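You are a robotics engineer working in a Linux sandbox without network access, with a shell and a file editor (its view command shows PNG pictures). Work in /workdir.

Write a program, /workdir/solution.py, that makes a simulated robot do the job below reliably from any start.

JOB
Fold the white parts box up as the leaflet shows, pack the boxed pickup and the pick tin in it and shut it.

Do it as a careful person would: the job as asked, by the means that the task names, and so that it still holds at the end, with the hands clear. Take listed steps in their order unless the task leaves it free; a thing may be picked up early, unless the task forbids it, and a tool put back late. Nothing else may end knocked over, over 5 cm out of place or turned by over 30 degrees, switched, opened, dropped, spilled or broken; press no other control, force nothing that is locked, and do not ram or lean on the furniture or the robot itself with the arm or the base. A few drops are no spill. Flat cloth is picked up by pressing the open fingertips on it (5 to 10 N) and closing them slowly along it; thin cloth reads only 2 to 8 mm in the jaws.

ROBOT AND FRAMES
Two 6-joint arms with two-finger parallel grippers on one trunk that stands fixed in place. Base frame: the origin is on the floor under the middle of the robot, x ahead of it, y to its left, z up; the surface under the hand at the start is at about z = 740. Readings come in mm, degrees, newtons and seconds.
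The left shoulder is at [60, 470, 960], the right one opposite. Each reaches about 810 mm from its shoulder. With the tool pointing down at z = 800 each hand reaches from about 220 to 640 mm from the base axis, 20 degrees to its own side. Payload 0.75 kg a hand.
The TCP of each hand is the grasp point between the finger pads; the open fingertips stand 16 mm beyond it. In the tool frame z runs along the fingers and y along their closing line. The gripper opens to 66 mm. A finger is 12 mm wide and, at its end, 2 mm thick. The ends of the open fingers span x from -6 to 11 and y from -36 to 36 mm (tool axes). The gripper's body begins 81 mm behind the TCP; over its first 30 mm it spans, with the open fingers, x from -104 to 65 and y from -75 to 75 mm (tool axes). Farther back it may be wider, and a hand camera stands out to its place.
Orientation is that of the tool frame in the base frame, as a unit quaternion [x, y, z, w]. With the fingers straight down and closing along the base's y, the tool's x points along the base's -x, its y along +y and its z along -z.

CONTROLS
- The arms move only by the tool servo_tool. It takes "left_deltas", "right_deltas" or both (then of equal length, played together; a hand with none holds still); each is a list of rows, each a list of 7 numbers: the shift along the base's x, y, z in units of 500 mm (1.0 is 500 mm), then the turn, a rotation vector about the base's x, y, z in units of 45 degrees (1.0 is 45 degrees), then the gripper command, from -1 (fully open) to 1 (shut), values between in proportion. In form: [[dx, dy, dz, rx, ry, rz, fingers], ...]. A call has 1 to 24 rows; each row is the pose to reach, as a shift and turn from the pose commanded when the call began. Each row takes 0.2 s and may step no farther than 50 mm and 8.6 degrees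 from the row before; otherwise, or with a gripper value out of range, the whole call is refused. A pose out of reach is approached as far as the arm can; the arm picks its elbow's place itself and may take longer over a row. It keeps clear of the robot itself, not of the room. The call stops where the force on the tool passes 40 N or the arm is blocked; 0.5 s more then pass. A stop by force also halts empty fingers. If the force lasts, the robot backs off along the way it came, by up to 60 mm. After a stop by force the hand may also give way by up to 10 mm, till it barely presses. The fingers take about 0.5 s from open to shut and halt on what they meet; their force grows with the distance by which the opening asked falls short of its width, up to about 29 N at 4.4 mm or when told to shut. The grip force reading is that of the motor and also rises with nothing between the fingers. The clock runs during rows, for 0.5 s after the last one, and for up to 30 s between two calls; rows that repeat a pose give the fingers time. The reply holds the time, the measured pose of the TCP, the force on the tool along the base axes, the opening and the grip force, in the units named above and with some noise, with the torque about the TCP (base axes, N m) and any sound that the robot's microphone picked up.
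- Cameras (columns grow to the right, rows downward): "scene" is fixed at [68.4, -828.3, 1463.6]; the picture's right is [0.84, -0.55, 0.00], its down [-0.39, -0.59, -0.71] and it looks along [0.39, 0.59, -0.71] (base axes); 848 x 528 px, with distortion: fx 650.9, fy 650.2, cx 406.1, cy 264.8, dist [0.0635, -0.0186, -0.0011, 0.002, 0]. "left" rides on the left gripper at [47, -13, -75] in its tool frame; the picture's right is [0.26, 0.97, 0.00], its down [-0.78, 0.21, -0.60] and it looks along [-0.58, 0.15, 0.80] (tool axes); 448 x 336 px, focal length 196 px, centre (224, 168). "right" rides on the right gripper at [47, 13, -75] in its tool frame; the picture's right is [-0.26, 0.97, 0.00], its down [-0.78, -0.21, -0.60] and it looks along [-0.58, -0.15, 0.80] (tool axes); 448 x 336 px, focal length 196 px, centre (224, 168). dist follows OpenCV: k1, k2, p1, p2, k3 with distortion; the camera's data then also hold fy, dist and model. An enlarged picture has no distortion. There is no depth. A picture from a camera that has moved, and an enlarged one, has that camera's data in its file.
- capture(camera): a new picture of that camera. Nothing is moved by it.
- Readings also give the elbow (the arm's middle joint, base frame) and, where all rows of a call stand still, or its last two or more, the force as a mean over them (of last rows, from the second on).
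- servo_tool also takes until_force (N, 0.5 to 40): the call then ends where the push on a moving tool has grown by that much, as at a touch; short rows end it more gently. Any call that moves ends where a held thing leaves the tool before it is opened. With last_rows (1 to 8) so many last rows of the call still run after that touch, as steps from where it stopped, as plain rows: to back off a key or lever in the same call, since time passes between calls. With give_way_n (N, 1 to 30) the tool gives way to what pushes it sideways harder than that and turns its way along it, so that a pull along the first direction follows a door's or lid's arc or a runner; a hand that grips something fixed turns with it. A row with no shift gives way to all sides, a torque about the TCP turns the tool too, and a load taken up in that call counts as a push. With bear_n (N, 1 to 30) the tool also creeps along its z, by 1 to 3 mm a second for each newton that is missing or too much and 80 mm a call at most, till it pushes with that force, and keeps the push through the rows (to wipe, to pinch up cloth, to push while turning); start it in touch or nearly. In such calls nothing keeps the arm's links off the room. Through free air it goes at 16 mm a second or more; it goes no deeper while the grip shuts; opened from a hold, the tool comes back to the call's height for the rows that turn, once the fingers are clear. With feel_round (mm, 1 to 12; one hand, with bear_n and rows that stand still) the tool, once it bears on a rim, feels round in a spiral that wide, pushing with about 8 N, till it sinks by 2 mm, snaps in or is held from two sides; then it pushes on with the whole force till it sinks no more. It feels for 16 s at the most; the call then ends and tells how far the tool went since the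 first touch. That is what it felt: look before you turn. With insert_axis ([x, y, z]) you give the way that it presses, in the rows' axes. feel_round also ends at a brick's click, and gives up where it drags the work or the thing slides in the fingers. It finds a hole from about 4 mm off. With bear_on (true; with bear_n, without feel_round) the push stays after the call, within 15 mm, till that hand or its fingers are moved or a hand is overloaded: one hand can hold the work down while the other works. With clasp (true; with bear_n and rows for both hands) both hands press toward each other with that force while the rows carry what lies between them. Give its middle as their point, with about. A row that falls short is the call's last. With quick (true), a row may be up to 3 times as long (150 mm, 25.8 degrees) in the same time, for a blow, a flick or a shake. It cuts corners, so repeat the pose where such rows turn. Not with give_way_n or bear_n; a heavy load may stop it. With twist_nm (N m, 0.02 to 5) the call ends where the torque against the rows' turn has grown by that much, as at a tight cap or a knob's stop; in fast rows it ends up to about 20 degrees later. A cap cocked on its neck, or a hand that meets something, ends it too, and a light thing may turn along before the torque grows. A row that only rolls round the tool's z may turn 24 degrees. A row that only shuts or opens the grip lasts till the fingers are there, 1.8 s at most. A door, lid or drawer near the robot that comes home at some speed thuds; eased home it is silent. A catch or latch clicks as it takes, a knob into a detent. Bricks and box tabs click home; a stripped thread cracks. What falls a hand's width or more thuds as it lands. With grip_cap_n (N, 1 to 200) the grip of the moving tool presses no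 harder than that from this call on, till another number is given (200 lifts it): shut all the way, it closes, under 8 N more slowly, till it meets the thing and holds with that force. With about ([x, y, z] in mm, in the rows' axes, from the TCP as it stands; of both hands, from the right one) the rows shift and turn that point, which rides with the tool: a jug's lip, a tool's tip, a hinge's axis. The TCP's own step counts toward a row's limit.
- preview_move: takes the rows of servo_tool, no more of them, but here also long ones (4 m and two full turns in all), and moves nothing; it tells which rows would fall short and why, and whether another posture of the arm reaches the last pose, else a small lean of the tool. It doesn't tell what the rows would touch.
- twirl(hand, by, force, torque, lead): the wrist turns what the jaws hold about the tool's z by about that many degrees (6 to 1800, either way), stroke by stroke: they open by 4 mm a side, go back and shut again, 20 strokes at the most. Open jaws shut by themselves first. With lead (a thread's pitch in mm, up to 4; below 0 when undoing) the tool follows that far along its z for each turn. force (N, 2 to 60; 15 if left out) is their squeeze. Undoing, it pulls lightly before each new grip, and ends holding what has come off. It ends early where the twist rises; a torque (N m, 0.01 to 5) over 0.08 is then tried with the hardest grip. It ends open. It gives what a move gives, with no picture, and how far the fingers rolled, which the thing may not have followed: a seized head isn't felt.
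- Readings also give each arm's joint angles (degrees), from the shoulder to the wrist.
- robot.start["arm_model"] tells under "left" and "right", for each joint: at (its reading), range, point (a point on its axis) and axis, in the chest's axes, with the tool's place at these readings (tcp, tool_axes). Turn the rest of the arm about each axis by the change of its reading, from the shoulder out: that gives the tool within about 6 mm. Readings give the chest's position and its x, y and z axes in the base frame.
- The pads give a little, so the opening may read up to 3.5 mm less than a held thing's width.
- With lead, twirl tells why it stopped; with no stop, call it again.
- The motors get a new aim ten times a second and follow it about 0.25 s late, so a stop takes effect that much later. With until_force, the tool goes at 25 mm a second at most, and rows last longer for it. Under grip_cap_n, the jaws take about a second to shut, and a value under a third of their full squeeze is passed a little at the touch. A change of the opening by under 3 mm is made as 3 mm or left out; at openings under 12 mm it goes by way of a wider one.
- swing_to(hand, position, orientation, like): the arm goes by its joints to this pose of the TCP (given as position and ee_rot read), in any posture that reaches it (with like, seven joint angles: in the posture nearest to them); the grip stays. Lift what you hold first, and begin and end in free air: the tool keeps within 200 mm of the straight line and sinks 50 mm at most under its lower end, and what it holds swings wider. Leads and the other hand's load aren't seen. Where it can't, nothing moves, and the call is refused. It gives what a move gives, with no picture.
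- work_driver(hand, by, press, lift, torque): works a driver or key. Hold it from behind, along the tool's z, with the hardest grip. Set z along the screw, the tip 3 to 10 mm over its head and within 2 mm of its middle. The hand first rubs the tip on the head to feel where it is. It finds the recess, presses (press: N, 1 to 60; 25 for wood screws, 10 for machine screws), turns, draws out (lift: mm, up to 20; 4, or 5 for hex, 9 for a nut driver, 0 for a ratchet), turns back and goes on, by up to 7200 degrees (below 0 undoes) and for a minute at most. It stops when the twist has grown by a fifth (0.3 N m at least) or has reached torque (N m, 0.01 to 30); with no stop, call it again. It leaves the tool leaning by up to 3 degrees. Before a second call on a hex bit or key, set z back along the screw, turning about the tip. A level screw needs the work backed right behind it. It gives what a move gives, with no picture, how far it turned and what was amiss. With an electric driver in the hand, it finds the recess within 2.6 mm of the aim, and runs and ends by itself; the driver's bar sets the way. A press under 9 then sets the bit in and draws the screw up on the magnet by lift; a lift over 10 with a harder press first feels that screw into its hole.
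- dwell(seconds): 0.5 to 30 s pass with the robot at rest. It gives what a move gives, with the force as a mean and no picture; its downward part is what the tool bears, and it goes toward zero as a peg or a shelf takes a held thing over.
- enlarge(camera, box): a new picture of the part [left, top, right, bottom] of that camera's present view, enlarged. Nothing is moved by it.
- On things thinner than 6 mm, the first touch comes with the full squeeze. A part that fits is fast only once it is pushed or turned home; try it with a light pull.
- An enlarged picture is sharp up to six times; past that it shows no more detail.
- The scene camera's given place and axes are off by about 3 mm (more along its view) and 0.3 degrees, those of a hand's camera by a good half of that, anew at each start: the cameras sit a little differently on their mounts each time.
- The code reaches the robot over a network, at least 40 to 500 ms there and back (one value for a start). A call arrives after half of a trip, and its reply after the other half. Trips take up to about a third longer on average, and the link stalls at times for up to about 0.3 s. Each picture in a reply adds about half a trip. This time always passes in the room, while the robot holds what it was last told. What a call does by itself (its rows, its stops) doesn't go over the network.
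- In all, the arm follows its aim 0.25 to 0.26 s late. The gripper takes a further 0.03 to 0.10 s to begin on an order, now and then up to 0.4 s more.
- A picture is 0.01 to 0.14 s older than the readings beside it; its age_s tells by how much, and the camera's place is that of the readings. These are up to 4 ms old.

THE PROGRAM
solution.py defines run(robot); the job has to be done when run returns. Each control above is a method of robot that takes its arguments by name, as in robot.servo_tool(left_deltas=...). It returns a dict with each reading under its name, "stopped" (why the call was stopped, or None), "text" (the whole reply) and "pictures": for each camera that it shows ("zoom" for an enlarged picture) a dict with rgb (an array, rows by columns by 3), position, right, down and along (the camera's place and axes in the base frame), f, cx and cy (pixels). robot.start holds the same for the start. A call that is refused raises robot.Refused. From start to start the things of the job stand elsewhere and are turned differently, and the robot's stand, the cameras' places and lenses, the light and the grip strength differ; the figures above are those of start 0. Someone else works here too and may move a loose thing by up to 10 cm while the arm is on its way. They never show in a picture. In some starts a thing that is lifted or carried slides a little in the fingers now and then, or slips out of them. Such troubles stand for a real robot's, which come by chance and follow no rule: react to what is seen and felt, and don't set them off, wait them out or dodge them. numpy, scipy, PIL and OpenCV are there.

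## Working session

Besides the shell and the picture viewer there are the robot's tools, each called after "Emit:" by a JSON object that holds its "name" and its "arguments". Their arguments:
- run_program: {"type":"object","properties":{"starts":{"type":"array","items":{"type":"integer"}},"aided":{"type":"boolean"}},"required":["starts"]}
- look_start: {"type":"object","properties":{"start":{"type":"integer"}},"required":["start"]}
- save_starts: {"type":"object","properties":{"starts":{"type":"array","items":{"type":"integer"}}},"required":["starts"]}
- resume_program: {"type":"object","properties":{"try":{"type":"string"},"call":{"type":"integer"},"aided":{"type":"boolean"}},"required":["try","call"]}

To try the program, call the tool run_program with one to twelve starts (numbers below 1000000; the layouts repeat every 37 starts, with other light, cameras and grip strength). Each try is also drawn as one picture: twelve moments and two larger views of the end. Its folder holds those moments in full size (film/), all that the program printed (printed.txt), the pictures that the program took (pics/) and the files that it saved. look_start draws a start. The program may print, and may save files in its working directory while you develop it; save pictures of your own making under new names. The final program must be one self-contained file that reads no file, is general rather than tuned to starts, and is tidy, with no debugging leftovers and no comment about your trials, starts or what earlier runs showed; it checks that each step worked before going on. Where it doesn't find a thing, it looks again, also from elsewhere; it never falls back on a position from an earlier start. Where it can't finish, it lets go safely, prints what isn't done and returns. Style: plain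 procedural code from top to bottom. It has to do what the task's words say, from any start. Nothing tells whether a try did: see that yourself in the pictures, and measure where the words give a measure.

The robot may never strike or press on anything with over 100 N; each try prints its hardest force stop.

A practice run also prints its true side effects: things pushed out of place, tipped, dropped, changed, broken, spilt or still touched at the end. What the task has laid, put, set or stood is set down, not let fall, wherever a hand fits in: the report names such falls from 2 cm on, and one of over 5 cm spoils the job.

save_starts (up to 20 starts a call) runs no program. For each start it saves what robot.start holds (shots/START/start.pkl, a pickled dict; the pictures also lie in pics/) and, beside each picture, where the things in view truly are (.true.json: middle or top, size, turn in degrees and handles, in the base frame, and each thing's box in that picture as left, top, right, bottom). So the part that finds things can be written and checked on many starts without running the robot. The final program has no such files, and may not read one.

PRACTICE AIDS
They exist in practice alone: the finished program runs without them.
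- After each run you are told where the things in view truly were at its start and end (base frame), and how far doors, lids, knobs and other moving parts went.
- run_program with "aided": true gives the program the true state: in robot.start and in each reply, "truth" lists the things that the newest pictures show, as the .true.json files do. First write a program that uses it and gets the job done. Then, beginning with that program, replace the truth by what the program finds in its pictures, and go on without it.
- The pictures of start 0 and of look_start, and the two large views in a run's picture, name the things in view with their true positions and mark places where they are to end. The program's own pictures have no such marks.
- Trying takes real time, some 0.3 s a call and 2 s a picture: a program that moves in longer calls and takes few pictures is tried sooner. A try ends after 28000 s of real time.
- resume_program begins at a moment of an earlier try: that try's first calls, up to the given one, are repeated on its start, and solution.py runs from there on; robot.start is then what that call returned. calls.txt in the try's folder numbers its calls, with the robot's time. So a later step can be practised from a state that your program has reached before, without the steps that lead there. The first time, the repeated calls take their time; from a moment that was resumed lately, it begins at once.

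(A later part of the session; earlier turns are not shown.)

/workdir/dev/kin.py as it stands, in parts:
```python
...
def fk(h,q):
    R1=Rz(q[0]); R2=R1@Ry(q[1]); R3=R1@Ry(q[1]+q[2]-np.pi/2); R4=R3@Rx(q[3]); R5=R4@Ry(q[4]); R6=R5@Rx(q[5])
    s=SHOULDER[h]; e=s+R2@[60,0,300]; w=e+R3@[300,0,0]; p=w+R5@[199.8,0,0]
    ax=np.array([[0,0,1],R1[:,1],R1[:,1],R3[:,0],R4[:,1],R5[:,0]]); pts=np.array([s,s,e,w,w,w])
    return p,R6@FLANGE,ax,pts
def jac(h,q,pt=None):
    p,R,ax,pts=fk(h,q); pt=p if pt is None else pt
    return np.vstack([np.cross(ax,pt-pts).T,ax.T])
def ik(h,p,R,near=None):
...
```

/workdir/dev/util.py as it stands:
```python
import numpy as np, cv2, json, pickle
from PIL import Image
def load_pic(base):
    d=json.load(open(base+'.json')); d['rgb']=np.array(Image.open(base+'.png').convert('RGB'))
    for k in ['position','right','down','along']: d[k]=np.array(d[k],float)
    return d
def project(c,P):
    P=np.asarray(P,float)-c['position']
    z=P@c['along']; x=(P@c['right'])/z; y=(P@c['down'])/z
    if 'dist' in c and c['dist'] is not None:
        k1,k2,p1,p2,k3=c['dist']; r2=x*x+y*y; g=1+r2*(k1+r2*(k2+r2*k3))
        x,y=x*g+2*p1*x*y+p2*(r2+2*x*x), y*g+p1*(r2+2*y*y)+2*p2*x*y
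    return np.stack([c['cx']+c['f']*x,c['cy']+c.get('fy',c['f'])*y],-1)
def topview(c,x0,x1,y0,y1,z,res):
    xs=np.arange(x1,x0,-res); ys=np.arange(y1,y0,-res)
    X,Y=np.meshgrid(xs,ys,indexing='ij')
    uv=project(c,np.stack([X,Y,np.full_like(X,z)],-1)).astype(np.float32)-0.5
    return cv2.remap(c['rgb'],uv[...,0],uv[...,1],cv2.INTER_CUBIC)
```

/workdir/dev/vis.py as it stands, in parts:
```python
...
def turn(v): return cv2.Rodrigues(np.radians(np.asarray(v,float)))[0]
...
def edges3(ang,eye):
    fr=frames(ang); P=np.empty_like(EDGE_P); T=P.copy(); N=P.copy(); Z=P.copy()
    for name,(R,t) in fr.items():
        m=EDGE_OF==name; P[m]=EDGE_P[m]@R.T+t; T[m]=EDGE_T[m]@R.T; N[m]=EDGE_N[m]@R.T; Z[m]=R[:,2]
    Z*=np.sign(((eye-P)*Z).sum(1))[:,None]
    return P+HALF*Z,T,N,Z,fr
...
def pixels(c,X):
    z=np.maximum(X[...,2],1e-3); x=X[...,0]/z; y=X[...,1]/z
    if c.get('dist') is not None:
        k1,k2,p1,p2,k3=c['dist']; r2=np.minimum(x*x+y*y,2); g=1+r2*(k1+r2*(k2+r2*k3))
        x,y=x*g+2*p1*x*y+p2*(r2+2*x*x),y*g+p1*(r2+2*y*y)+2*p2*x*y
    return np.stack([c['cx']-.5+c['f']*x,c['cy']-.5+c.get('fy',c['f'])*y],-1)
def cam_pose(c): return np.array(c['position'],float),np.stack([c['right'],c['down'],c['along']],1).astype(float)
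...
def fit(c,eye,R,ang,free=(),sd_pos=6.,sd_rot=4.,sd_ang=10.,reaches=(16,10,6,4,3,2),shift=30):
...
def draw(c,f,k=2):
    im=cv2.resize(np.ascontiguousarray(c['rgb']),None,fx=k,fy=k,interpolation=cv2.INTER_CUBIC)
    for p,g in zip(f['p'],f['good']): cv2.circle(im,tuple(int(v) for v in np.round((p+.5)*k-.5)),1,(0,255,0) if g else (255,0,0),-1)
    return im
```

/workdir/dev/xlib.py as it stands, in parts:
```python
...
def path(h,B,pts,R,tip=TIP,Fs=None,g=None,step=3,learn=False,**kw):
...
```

View /tmp/m0.png

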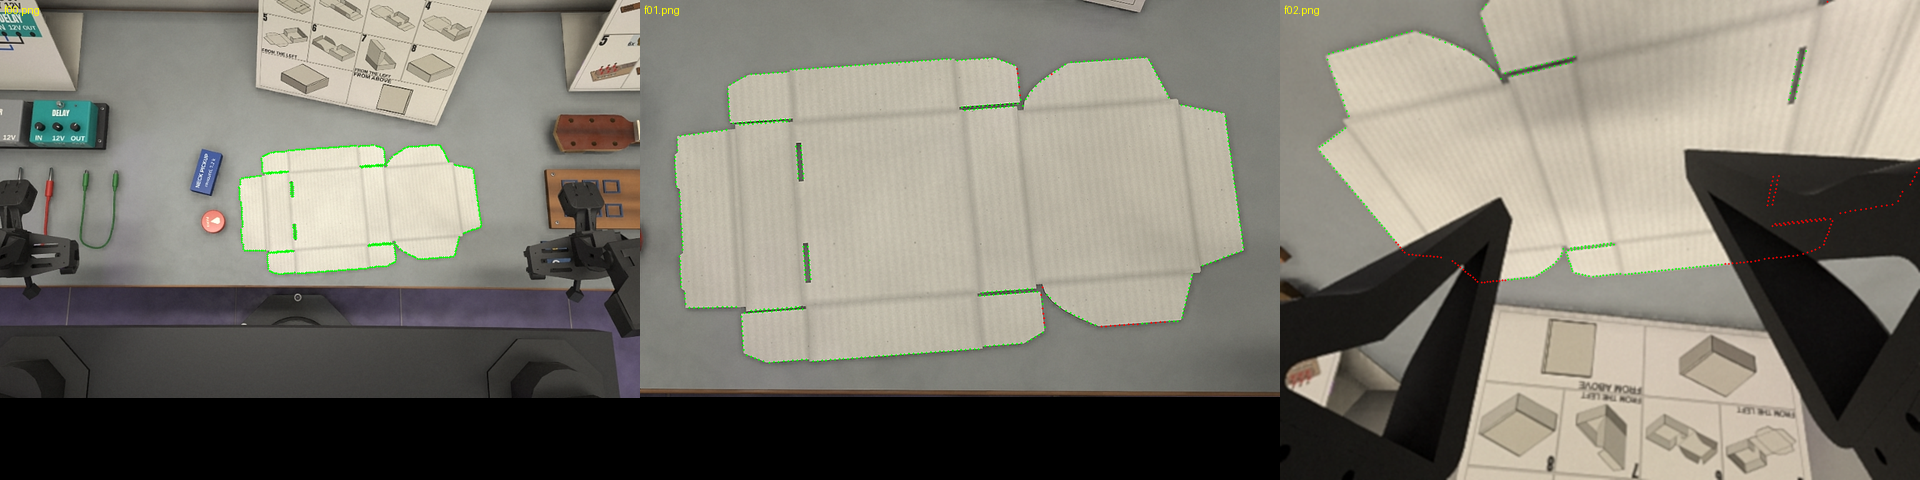

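```bash
cd /workdir; cat > /tmp/a.py <<'EOF'
import sys,pickle,time; sys.path.insert(0,'dev')
from vis import *; from PIL import Image
import kin
np.set_printoptions(precision=1,suppress=True,linewidth=200)
for run in sys.argv[1:]:
  st=pickle.load(open(f"shots/{run.split('start')[1]}/start.pkl",'rb')); M={}
  for h in ('left','right'):
    e,R=cam_pose(st['pictures'][h]); Rt=Rot.from_quat(st[h+'_ee_rot']).as_matrix(); M[h]=((e-st[h+'_position'])@Rt,Rt.T@R); print(h,M[h][0],M[h][1].round(3).tolist())
  data,B=pickle.load(open(run+'/data.pkl','rb')); k=0; out=[]
  for h,c,r,spec in data:
    e0,R0=cam_pose(c); e=(e0-B[0])@B[1]; R=B[1].T@R0; t0=time.time()
    f=fit(c,e,R,{},sd_rot=4 if r else 1)
    Image.fromarray(draw(c,f,2 if r else 1)).save(f'/tmp/f{k:02d}.png'); k+=1
    dR=f['R']@R.T; rv=np.degrees(Rot.from_matrix(dR).as_rotvec())
    if r:
        Rw=R0@M[h][1].T; pw=e0-Rw@M[h][0]; q=kin.ik(h,pw,Rw)
        p=(pw-B[0])@B[1]; Rt=B[1].T@Rw; pt=f['eye']+dR@(p-e); J=kin.jac(h,q)
        dq=np.degrees(np.linalg.solve(J,np.r_[B[1]@(pt-p),np.radians(B[1]@rv)]))
        print(h[0],str(spec).ljust(26),f['n'],f['of'],'dTCP',B[1]@(pt-p),'rot',B[1]@rv,'tool',rv@Rt,'sd',f['sd'].max().round(1),'q',np.degrees(q).round(0),'dq',dq)
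    else: print(h,f['n'],f['of'],f['eye']-e,rv,time.time()-t0)
EOF
python3 /tmp/a.py runs/011_start12 runs/011_start4
```

```text
left [ 47.9 -11.6 -75.3] [[0.255, -0.776, -0.576], [0.967, 0.204, 0.154], [-0.002, -0.596, 0.803]]
right [ 46.6  12.2 -75.1] [[-0.258, -0.776, -0.576], [0.966, -0.207, -0.154], [0.0, -0.596, 0.803]]
scene 496 496 [0.4 2.7 7.5] [-0.5  0.1  0.4] 0.32443809509277344
zoom 472 496 [4.5 5.5 7.2] [-0.6  0.3  0.4] 0.3153212070465088
r (-60, 0, 160, 0, 0, 0)     230 230 dTCP [4.4 2.2 0.4] rot [-2.4 -3.   3.7] tool [ 2.7 -2.8 -3.6] sd 0.6 q [46. 22. 89.  0. 70. 41.] dq [ 1.5  0.6 -1.1 -4.1  0.2 -0.7]
r (-60, 0, 80, 0, 0, 0)      187 199 dTCP [3.1 1.9 0.3] rot [-2.2 -2.7  4.4] tool [ 2.4 -2.5 -4.3] sd 0.3 q [46. 29. 94.  0. 58. 41.] dq [ 1.4  0.4 -0.8 -4.1  0.1 -0.8]
r (-60, 0, 80, 45, 0, 0)     198 206 dTCP [ 1.3  2.6 -0.2] rot [-2.2 -2.6  4.4] tool [ 3.5 -0.  -4.3] sd 0.6 q [46. 29. 94.  0. 58. -4.] dq [ 1.6  0.3 -0.6 -4.1  0.  -0.5]
r (-60, 0, 80, 90, 0, 0)     227 229 dTCP [ 0.1  1.  -0.5] rot [-2.3 -2.5  4.4] tool [ 2.4  2.5 -4.3] sd 0.6 q [ 46.  29.  94.   0.  58. -49.] dq [ 1.6  0.1 -0.1 -4.  -0.1 -0.6]
r (-60, 0, 80, -45, 0, 0)    169 170 dTCP [4.1 0.8 0.3] rot [-2.3 -2.9  4.4] tool [-0.1 -3.7 -4.3] sd 0.6 q [46. 29. 94.  0. 58. 86.] dq [ 1.4  0.3 -0.6 -4.4 -0.  -0.6]
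r (-60, 0, 80, -90, 0, 0)    163 164 dTCP [ 4.7 -0.7  0. ] rot [-2.5 -2.8  4.3] tool [-2.6 -2.8 -4.2] sd 0.7 q [ 46.  29.  94.   0.  58. 131.] dq [ 1.2  0.3 -0.6 -4.5  0.1 -0.7]
r (-110, 0, 60, 90, 0, 0)    193 195 dTCP [-0.2  0.5 -0.5] rot [-1.9 -2.5  4.8] tool [ 2.4  2.3 -4.7] sd 0.8 q [ 51.  27. 104.   0.  51. -44.] dq [ 1.7  0.1  0.  -4.2 -0.2 -0.4]
r (40, 0, 60, 90, 0, 0)      204 205 dTCP [-0.1  1.3 -0.1] rot [-2.7 -2.5  3.8] tool [ 2.3  2.9 -3.8] sd 0.4 q [ 39.  45.  69.   0.  67. -56.] dq [ 1.5 -0.1  0.1 -4.  -0.4 -0.7]
r (40, 0, 60, -90, 0, 0)     151 158 dTCP [3.8 0.1 0.1] rot [-2.9 -3.   4. ] tool [-2.7 -3.2 -3.9] sd 0.7 q [ 39.  45.  68.  -0.  67. 124.] dq [ 1.3  0.3 -0.6 -4.6 -0.2 -0.8]
r (-60, 0, 80, 0, 0, 25)     220 225 dTCP [-2.5  0.  -2.6] rot [-2.4 -2.5  4.5] tool [ 2.7 -0.3 -4.9] sd 0.3 q [ 37.  24. 109.  34.  40.   6.] dq [ 1.4  0.1 -0.5 -4.6 -0.2 -0. ]
r (-60, 0, 80, 0, 0, 45)     56 284 dTCP [-5.9  0.4 -8.3] rot [-1.2  5.3  2.6] tool [0.7 5.7 1.9] sd 2.8 q [ 28.  25. 117.  70.  43. -33.] dq [-0.5  2.7 -3.3 -6.2  4.9  6.4]
r (-60, 0, 80, 0, 25, 0)     235 247 dTCP [ 2.5 -0.9 -4.2] rot [-2.4 -2.8  3.7] tool [ 3.9 -2.5 -2.2] sd 0.4 q [40. 43. 72. 14. 86. 31.] dq [ 1.5  0.5 -0.9 -4.2 -0.1 -0.5]
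r (-60, 0, 80, 0, -25, 0)    150 159 dTCP [0.3 8.2 3.1] rot [-1.8 -2.4  5.2] tool [-0.2 -2.4 -5.5] sd 0.4 q [ 55.  23. 111. -34.  36.  76.] dq [ 1.4  0.2 -0.4 -3.9 -0.1 -1. ]
r (-60, -100, 80, 0, 0, 0)   173 190 dTCP [3.6 0.8 0.3] rot [-2.4 -2.3  4.8] tool [ 2.7 -2.2 -4.7] sd 0.5 q [ 36.  21. 110.  -0.  51.  31.] dq [ 1.6  0.2 -0.4 -4.4 -0.3 -0.4]
r (-60, 0, 160, 0, 0, 0)     229 229 dTCP [4.2 2.2 0.6] rot [-2.4 -3.   3.7] tool [ 2.7 -2.8 -3.6] sd 0.6 q [47. 22. 89. -0. 70. 41.] dq [ 1.5  0.6 -1.  -4.1  0.1 -0.7]
l (-60, 0, 80, 0, 0, 0)      213 214 dTCP [-2.5 -4.1  1.6] rot [-2.3  0.1  3.1] tool [ 2.3  0.4 -3.1] sd 0.4 q [-60.  65.  27.  -0.  90. -64.] dq [ 0.  -3.1  5.8 -1.3 -4.6 -3. ]
l (-60, 0, 80, 45, 0, 0)     151 152 dTCP [-2.8 -4.5  1.6] rot [-2.3  0.1  3.3] tool [ 1.4  1.9 -3.3] sd 1.0 q [ -60.   64.   28.    0.   89. -109.] dq [ 0.  -2.8  5.3 -1.4 -4.4 -3.2]
l (-60, 0, 80, 90, 0, 0)     141 144 dTCP [-3.4 -4.8  0.9] rot [-2.2  0.1  3.3] tool [-0.3  2.2 -3.2] sd 1.4 q [ -60.   64.   28.    0.   89. -154.] dq [-0.1 -2.7  5.1 -1.3 -4.3 -3.3]
l (-60, 0, 80, -45, 0, 0)    216 219 dTCP [-1.6 -4.6  1.7] rot [-2.2  0.3  3.2] tool [ 2.  -1.2 -3.1] sd 0.5 q [-60.  65.  27.  -0.  90. -20.] dq [ 0.1 -2.2  4.1 -1.4 -3.7 -3. ]
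l (-60, 0, 80, -90, 0, 0)    265 266 dTCP [-1.7 -5.5  1.2] rot [-2.2  0.1  3.2] tool [ 0.4 -2.2 -3.1] sd 0.4 q [-60.  65.  27.   0.  90.  25.] dq [ 0.  -1.7  3.  -1.3 -3.2 -3.1]
l (-110, 0, 60, 90, 0, 0)    90 98 dTCP [-3.7 -7.1  1.7] rot [-2.2  0.   3.5] tool [-0.4  2.2 -3.4] sd 1.6 q [ -64.   58.   46.    0.   78. -159.] dq [-0.2 -0.8  1.2 -1.2 -2.3 -3.4]
l (-60, 0, 80, 0, 0, 25)     193 194 dTCP [ 0.9 -3.2  3.7] rot [-2.   0.6  3.9] tool [ 2.1 -0.7 -3.9] sd 0.4 q [-55.  44.  74. -17.  44. -50.] dq [-0.  -0.8  1.4 -1.3 -2.6 -2.8]
l (-60, 0, 80, 0, 0, 45)     222 228 dTCP [4.6 1.7 1.7] rot [-0.8  0.9  4.3] tool [ 0.8 -2.3 -3.8] sd 0.6 q [-52.  39.  92. -66.  26.  -2.] dq [-0.1 -0.6  1.3 -2.9 -2.6 -1. ]
l (-60, 0, 80, 0, -25, 0)    176 177 dTCP [-3.7 -4.4 -0.1] rot [-2.9  0.4  2.6] tool [ 1.5  0.7 -3.5] sd 0.8 q [-68.  53.  54.  25.  69. -81.] dq [-0.2 -0.6  0.9 -0.9 -1.7 -3.5]
l (-60, 100, 80, 0, 0, 0)    161 163 dTCP [-2.4 -4.6  0.9] rot [-2.1 -0.3  3.7] tool [ 2.2  0.  -3.6] sd 0.6 q [-55.  40.  76.   0.  66. -60.] dq [-0.1 -0.9  1.4 -1.2 -2.4 -3.2]
left [ 47.  -10.7 -75.5] [[0.257, -0.775, -0.577], [0.966, 0.206, 0.154], [-0.001, -0.597, 0.802]]
right [ 47.5  11.9 -74.7] [[-0.257, -0.776, -0.576], [0.966, -0.206, -0.153], [0.0, -0.596, 0.803]]
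scene 446 456 [ 0.3  6.3 11.4] [ 0.1 -0.   0.3] 0.2913699150085449
zoom 372 376 [ 7.3 11.2 11.6] [-0.1  0.3  0.2] 0.28592753410339355
r (-60, 0, 160, 0, 0, 0)     217 230 dTCP [ 3.1 -5.   1.1] rot [-1.   0.6 -2.3] tool [1.1 0.5 2.3] sd 0.6 q [ 57.   9. 108.  -0.  64.  65.] dq [-0.8  0.2 -0.5  0.   1.5  1.5]
r (-60, 0, 80, 0, 0, 0)      183 196 dTCP [ 2.9 -5.   0.8] rot [-1.   0.7 -2.3] tool [1.1 0.5 2.3] sd 0.3 q [ 57.  17. 114.   0.  50.  65.] dq [-0.8  0.1 -0.4  0.   1.5  1.4]
r (-60, 0, 80, 45, 0, 0)     187 188 dTCP [ 3.6 -3.8  0.3] rot [-1.2  0.5 -2.2] tool [0.6 1.2 2.2] sd 0.6 q [ 57.  17. 114.  -0.  49.  21.] dq [-0.7  0.4 -0.8 -0.2  1.6  1.7]
r (-60, 0, 80, 90, 0, 0)     231 237 dTCP [ 3.5 -2.7 -0.1] rot [-1.2  0.6 -2.3] tool [-0.4  1.2  2.3] sd 0.5 q [ 57.  17. 114.   0.  49. -25.] dq [-0.6  0.6 -1.  -0.2  1.7  1.8]
r (-60, 0, 80, -45, 0, 0)    149 150 dTCP [ 1.7 -5.2  0.1] rot [-1.1  0.4 -2.2] tool [ 1.  -0.6  2.2] sd 0.6 q [ 57.  17. 114.   0.  49. 110.] dq [-0.5  0.1 -0.1 -0.4  1.2  1.9]
r (-60, 0, 80, -90, 0, 0)    136 161 dTCP [ 1.2 -4.   0. ] rot [-1.2  0.4 -2.3] tool [ 0.3 -1.3  2.3] sd 1.0 q [ 57.  17. 114.   0.  49. 155.] dq [-0.3  0.2 -0.4 -0.4  1.4  2.2]
r (40, 0, 60, 90, 0, 0)      194 196 dTCP [ 2.8 -3.   0.1] rot [-1.   0.7 -2.3] tool [-0.5  1.1  2.3] sd 0.4 q [ 45.  27. 103.   0.  51. -37.] dq [-0.5  0.6 -1.  -0.3  1.7  2. ]
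r (40, 0, 60, -90, 0, 0)     113 116 dTCP [ 0.5 -2.6  0.3] rot [-1.1  0.5 -2.1] tool [ 0.4 -1.1  2.2] sd 1.2 q [ 45.  27. 102.   0.  52. 143.] dq [-0.1  0.3 -0.7 -0.5  1.5  2.3]
r (-60, 0, 80, 0, 0, 25)     201 204 dTCP [ 1.  -2.3 -0.5] rot [-0.4  2.2 -1.7] tool [0.7 1.3 2.4] sd 0.4 q [ 50.   9. 133.  36.  22.  26.] dq [-0.9  0.3 -0.7 -0.2  2.   1.8]
r (-60, 0, 80, 0, 0, 45)     263 269 dTCP [2.9 2.  2.1] rot [ 1.2  2.2 -1.1] tool [-0.8  0.9  2.5] sd 0.5 q [ 42.  11. 144. 113.  29. -57.] dq [-1.   0.4 -0.8 -2.5  1.5  4.1]
r (-60, 0, 80, 0, 25, 0)     228 253 dTCP [ 1.6 -3.8  1.5] rot [-1.8  1.1 -1.7] tool [1.  0.8 2.4] sd 0.4 q [ 46.  26. 104.  22.  68.  43.] dq [-0.5  0.4 -0.7 -0.4  1.8  2.2]
r (-60, 0, 80, 0, -25, 0)    137 148 dTCP [ 5.8 -5.5  1.4] rot [-0.1 -0.4 -2.5] tool [ 1.  -0.3  2.2] sd 0.5 q [ 71.  17. 121. -36.  45. 105.] dq [-0.9 -0.1 -0.  -0.2  0.8  1.5]
r (-60, -100, 80, 0, 0, 0)   163 169 dTCP [ 2.3 -5.3  0.1] rot [-1.1  0.5 -2.3] tool [1.2 0.4 2.3] sd 0.5 q [ 49.   5. 133.  -0.  43.  57.] dq [-0.9  0.2 -0.4 -0.4  1.3  1.7]
r (-60, 0, 160, 0, 0, 0)     214 229 dTCP [ 3.3 -5.1  1.2] rot [-1.   0.7 -2.3] tool [1.1 0.5 2.3] sd 0.6 q [ 57.   9. 109.  -0.  63.  65.] dq [-0.9  0.2 -0.5  0.   1.5  1.5]
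l (-60, 0, 160, 0, 0, 0)     205 208 dTCP [ 0.5 -2.6  0.1] rot [ 0.3 -1.4 -1.8] tool [-0.5 -1.4  1.8] sd 1.0 q [-68.  51.  38.   0.  92. -60.] dq [-0.6  0.7 -1.4  1.5  0.4  1.3]
l (-60, 0, 80, 0, 0, 0)      209 212 dTCP [ 0.1 -2.6 -0.2] rot [ 0.4 -1.5 -2.2] tool [-0.6 -1.4  2.1] sd 0.5 q [-68.  53.  49.   0.  79. -60.] dq [-0.6  0.5 -0.9  1.6  0.2  1.2]
l (-60, 0, 80, 45, 0, 0)     157 157 dTCP [ 0.8 -2.7  0.9] rot [ 0.3 -1.3 -2. ] tool [ 0.5 -1.3  1.9] sd 0.9 q [ -68.   53.   49.    0.   79. -105.] dq [-0.5  0.6 -1.3  1.4  0.6  1.1]
l (-60, 0, 80, 90, 0, 0)     112 114 dTCP [ 0.4 -2.8  0. ] rot [ 0.7 -1.4 -2.1] tool [ 1.3 -0.9  2. ] sd 1.5 q [ -68.   53.   50.    0.   79. -150.] dq [-0.6  0.9 -1.8  1.6  0.9  1.1]
l (-60, 0, 80, -45, 0, 0)    223 223 dTCP [ 0.2 -2.5  0. ] rot [ 0.2 -1.2 -2.1] tool [-1.1 -0.6  2.1] sd 0.5 q [-68.  53.  50.   0.  78. -15.] dq [-0.5  0.4 -0.8  1.2  0.1  1.4]
l (-60, 0, 80, -90, 0, 0)    239 243 dTCP [ 0.2 -2.5 -0. ] rot [ 0.2 -1.1 -2.1] tool [-1.1  0.4  2.1] sd 0.4 q [-68.  53.  51.   0.  78.  30.] dq [-0.5  0.5 -1.   1.1  0.3  1.4]
l (-60, 0, 80, 0, 0, 25)     198 203 dTCP [-1.7 -2.5 -1.1] rot [ 0.3 -1.8 -2.3] tool [-0.6 -0.7  2.8] sd 0.4 q [-63.  39.  82. -21.  42. -41.] dq [-0.7  0.3 -0.5  1.7 -0.2  0.9]
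l (-60, 0, 80, 0, 0, 45)     263 268 dTCP [-4.5 -2.6 -1.8] rot [ 0.2 -2.1 -2.2] tool [-0.6  0.   2.9] sd 0.3 q [-58.  36.  98. -70.  29.   8.] dq [-0.8  0.2 -0.3  1.2 -0.5  1.3]
l (-60, 0, 80, 0, -25, 0)    178 180 dTCP [-0.6 -4.1  1.2] rot [ 0.9 -1.6 -2.4] tool [-0.  -1.5  2.6] sd 0.8 q [-76.  45.  69.  27.  60. -80.] dq [-0.7  0.5 -0.8  1.7  0.3  1.2]
l (-60, 100, 80, 0, 0, 0)    169 171 dTCP [-0.1 -2.  -0.1] rot [ 0.4 -1.2 -2.5] tool [-0.6 -1.2  2.4] sd 0.7 q [-62.  36.  83.   0.  62. -54.] dq [-0.7  0.2 -0.3  1.5 -0.1  1.1]
l (-60, 0, 160, 0, 0, 0)     203 203 dTCP [ 0.6 -2.6  0.2] rot [ 0.3 -1.4 -1.8] tool [-0.5 -1.4  1.8] sd 1.0 q [-68.  51.  39.   0.  91. -60.] dq [-0.5  0.7 -1.4  1.4  0.4  1.3]
```

```bash
cd /workdir; cat > /tmp/b.py <<'EOF'
import sys,pickle,time; sys.path.insert(0,'dev')
from vis import *; from scipy.optimize import least_squares
import kin
np.set_printoptions(precision=2,suppress=True,linewidth=200)
for run in sys.argv[1:]:
  st=pickle.load(open(f"shots/{run.split('start')[1]}/start.pkl",'rb')); M={}
  for h in ('left','right'):
    e,R=cam_pose(st['pictures'][h]); Rt=Rot.from_quat(st[h+'_ee_rot']).as_matrix(); M[h]=((e-st[h+'_position'])@Rt,Rt.T@R)
  data,B=pickle.load(open(run+'/data.pkl','rb')); obs=[]
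  for h,c,r,spec in data:
    if not r: continue
    e0,R0=cam_pose(c); f=fit(c,(e0-B[0])@B[1],B[1].T@R0,{})
    if f['n']<.8*f['of']: continue
    Rw=R0@M[h][1].T; q=kin.ik(h,e0-Rw@M[h][0],Rw); g=f['good']; P=edges3({},f['eye'])[0][f['idx'][g]]
    p=pixels(c,(P-f['eye'])@f['R']); obs.append((h,c,q,P,p+f['nrm'][g]*f['res'][g][:,None],f['nrm'][g],f,spec))
  def model(x,h,q):
    y=x[3:15] if h=='left' else x[15:27]; p,R,_,_=kin.fk(h,q+np.radians(y[:6])); e=p+R@(M[h][0]+y[6:9]); Rc=R@turn(y[9:12])@M[h][1]
    Rb=turn([0,0,x[2]])@B[1]; return (e-B[0]-[x[0],x[1],0])@Rb,Rb.T@Rc
  sd=np.array([.5,.5,.4]+([3]*6+[2]*3+[.2]*3)*2)
  def res(x):
    out=[x/sd]
    for h,c,q,P,p,n,f,_ in obs:
        e,R=model(x,h,q); out.append(((pixels(c,(P-e)@R)-p)*n).sum(1)/3)
    return np.concatenate(out)
  s=least_squares(res,np.zeros(27)); x=s.x; print(run,'rms',np.sqrt(np.mean(s.fun[27:]**2))*3,'box',x[:3]); print(' L',x[3:9],x[9:15]); print(' R',x[15:21],x[21:27])
  for h,c,q,P,p,n,f,spec in obs:
    e,R=model(x,h,q); dR=f['R']@R.T; tip=e+R@(M[h][1].T@(np.array([0,0,16])-M[h][0])); print(h[0],str(spec).ljust(26),'dtip',f['eye']+dR@(tip-e)-tip,'rot',np.degrees(Rot.from_matrix(dR).as_rotvec()))
EOF
python3 /tmp/b.py runs/011_start12 runs/011_start4
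```

```text
runs/011_start12 rms 0.5188777129831522 box [ 1.25 -1.61 -0.5 ]
 L [ 0.13 -0.17  0.04 -1.41 -1.53 -2.42] [ 0.04  0.75 -0.05 -0.02 -0.08 -0.02]
 R [ 0.96  0.25  0.01 -3.95 -0.41 -0.68] [-0.65  2.21 -1.86 -0.09 -0.13 -0.02]
r (-60, 0, 160, 0, 0, 0)     dtip [-0.21  1.2   0.25] rot [-0.11 -0.05  0.08]
r (-60, 0, 80, 0, 0, 0)      dtip [-0.36  0.29  0.14] rot [-0.1  -0.02  0.05]
r (-60, 0, 80, 45, 0, 0)     dtip [-0.11  1.36 -0.25] rot [-0.19 -0.09  0.03]
r (-60, 0, 80, 90, 0, 0)     dtip [-0.29  1.37 -0.65] rot [-0.23 -0.12  0.05]
r (-60, 0, 80, -45, 0, 0)    dtip [-0.85  0.21  0.03] rot [-0.14 -0.25  0.06]
r (-60, 0, 80, -90, 0, 0)    dtip [-0.67  0.47 -0.32] rot [-0.24 -0.22 -0.03]
r (-110, 0, 60, 90, 0, 0)    dtip [-0.47  0.83 -0.76] rot [-0.33 -0.23  0.03]
r (40, 0, 60, 90, 0, 0)      dtip [ 0.03  1.06 -0.01] rot [-0.11 -0.25  0.04]
r (40, 0, 60, -90, 0, 0)     dtip [-0.88  0.83  0.05] rot [-0.17 -0.47  0.23]
r (-60, 0, 80, 0, 0, 25)     dtip [0.19 0.23 0.03] rot [-0.21 -0.21 -0.15]
r (-60, 0, 80, 0, 25, 0)     dtip [-0.78  0.67 -0.41] rot [-0.14 -0.24 -0.  ]
r (-60, 0, 80, 0, -25, 0)    dtip [-0.07 -0.26 -0.29] rot [-0.22 -0.05  0.09]
r (-60, -100, 80, 0, 0, 0)   dtip [-0.35 -0.18 -0.04] rot [-0.19 -0.35  0.03]
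r (-60, 0, 160, 0, 0, 0)     dtip [-0.44  1.15  0.34] rot [-0.08 -0.05  0.09]
l (-60, 0, 80, 0, 0, 0)      dtip [-0.48  0.72 -0.1 ] rot [-0.2  -0.16  0.  ]
l (-60, 0, 80, 45, 0, 0)     dtip [-0.26  0.54 -0.08] rot [-0.29 -0.17  0.16]
l (-60, 0, 80, 90, 0, 0)     dtip [-0.62  0.91 -0.83] rot [-0.2  -0.3   0.13]
l (-60, 0, 80, -45, 0, 0)    dtip [-0.27  0.48  0.  ] rot [-0.08 -0.02  0.04]
l (-60, 0, 80, -90, 0, 0)    dtip [-0.56  0.12 -0.49] rot [ 0.01 -0.21  0.04]
l (-110, 0, 60, 90, 0, 0)    dtip [-0.62 -0.95  0.19] rot [-0.25 -0.41  0.07]
l (-60, 0, 80, 0, 0, 25)     dtip [ 0.01  0.13 -0.08] rot [-0.13 -0.19 -0.09]
l (-60, 0, 80, 0, 0, 45)     dtip [-0.24  0.5  -0.72] rot [ 0.01 -0.37 -0.12]
l (-60, 0, 80, 0, -25, 0)    dtip [-0.4  -0.27 -0.2 ] rot [ 0.03 -0.3  -0.07]
l (-60, 100, 80, 0, 0, 0)    dtip [-0.33  0.16 -0.43] rot [-0.08 -0.23 -0.01]
runs/011_start4 rms 0.39380589833306906 box [-1.38 -0.24 -0.45]
 L [-0.73  0.04 -0.13  1.52 -0.17  1.53] [-0.24  0.21  0.81  0.13 -0.12  0.01]
 R [-0.28  0.11 -0.2  -0.2   1.24  2.58] [-0.87 -0.94 -0.3  -0.03  0.07  0.02]
r (-60, 0, 160, 0, 0, 0)     dtip [0.28 0.37 0.5 ] rot [0.01 0.16 0.04]
r (-60, 0, 80, 0, 0, 0)      dtip [0.19 0.24 0.42] rot [-0.01  0.15  0.04]
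r (-60, 0, 80, 45, 0, 0)     dtip [ 0.22  0.81 -0.09] rot [-0.09  0.02  0.06]
r (-60, 0, 80, 90, 0, 0)     dtip [ 0.19  0.93 -0.43] rot [-0.05  0.08  0.03]
r (-60, 0, 80, -45, 0, 0)    dtip [-0.08  0.18 -0.3 ] rot [-0.09 -0.12  0.1 ]
r (-60, 0, 80, -90, 0, 0)    dtip [ 0.01  0.73 -0.36] rot [-0.22  0.    0.04]
r (40, 0, 60, 90, 0, 0)      dtip [ 0.22  0.09 -0.12] rot [ 0.02 -0.03  0.04]
r (40, 0, 60, -90, 0, 0)     dtip [-0.17  1.58 -0.03] rot [-0.19 -0.11  0.16]
r (-60, 0, 80, 0, 0, 25)     dtip [0.15 0.49 0.32] rot [-0.14  0.15 -0.1 ]
r (-60, 0, 80, 0, 0, 45)     dtip [ 0.24  0.57 -0.01] rot [-0.22  0.13 -0.14]
r (-60, 0, 80, 0, 25, 0)     dtip [-0.29  0.73  0.47] rot [-0.07  0.04 -0.03]
r (-60, 0, 80, 0, -25, 0)    dtip [ 0.71 -0.1  -0.06] rot [-0.09  0.11  0.07]
r (-60, -100, 80, 0, 0, 0)   dtip [-0.16 -0.41 -0.42] rot [-0.13 -0.12  0.02]
r (-60, 0, 160, 0, 0, 0)     dtip [0.47 0.34 0.63] rot [-0.01  0.17  0.03]
l (-60, 0, 160, 0, 0, 0)     dtip [ 0.48 -0.69  0.49] rot [ 0.09  0.17 -0.03]
l (-60, 0, 80, 0, 0, 0)      dtip [ 0.18 -0.47  0.29] rot [ 0.17  0.08 -0.04]
l (-60, 0, 80, 45, 0, 0)     dtip [ 0.96 -0.87  1.31] rot [0.01 0.31 0.19]
l (-60, 0, 80, 90, 0, 0)     dtip [ 0.81 -1.07  0.46] rot [0.23 0.21 0.09]
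l (-60, 0, 80, -45, 0, 0)    dtip [ 0.3  -0.16  0.47] rot [-0.01  0.21  0.02]
l (-60, 0, 80, -90, 0, 0)    dtip [ 0.55 -0.05  0.42] rot [-0.03  0.23  0.04]
l (-60, 0, 80, 0, 0, 25)     dtip [ 0.18 -0.29  0.21] rot [0.1  0.16 0.07]
l (-60, 0, 80, 0, 0, 45)     dtip [ 0.01 -0.42  0.22] rot [0.03 0.15 0.1 ]
l (-60, 0, 80, 0, -25, 0)    dtip [ 0.05 -0.06 -0.55] rot [ 0.26 -0.03  0.06]
l (-60, 100, 80, 0, 0, 0)    dtip [-0.1  -0.08  0.42] rot [0.1  0.14 0.09]
l (-60, 0, 160, 0, 0, 0)     dtip [ 0.62 -0.65  0.58] rot [ 0.07  0.2  -0.02]
```

```bash
cd /workdir
cat > /tmp/c.py <<'EOF'
import sys,json,glob; sys.path.insert(0,'dev')
from util import *
ims=[]
for s in range(20):
    c=load_pic(f'shots/{s}/pics/000_scene'); T={}
    for f in glob.glob(f'shots/{s}/pics/*.true.json'):
        for t in json.load(open(f))['things']: T[t['name']]=t
    im=topview(c,100,800,-700,500,741,2.5).copy()
    for x in (200,300,400,500,600): cv2.line(im,(0,int((800-x)/2.5)),(480,int((800-x)/2.5)),(255,255,0) if x==500 else (0,200,255),1) if x in(300,500) else None
    for y in (0,-400): cv2.line(im,(int((500-y)/2.5),0),(int((500-y)/2.5),280),(0,200,255),1)
    cv2.putText(im,str(s),(5,20),0,.7,(255,0,0),2); ims.append(im)
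Image.fromarray(np.vstack([np.hstack(ims[i:i+4]) for i in range(0,20,4)])).save('/tmp/m0.png')
EOF
python3 /tmp/c.py
```

```text
(no output)
```

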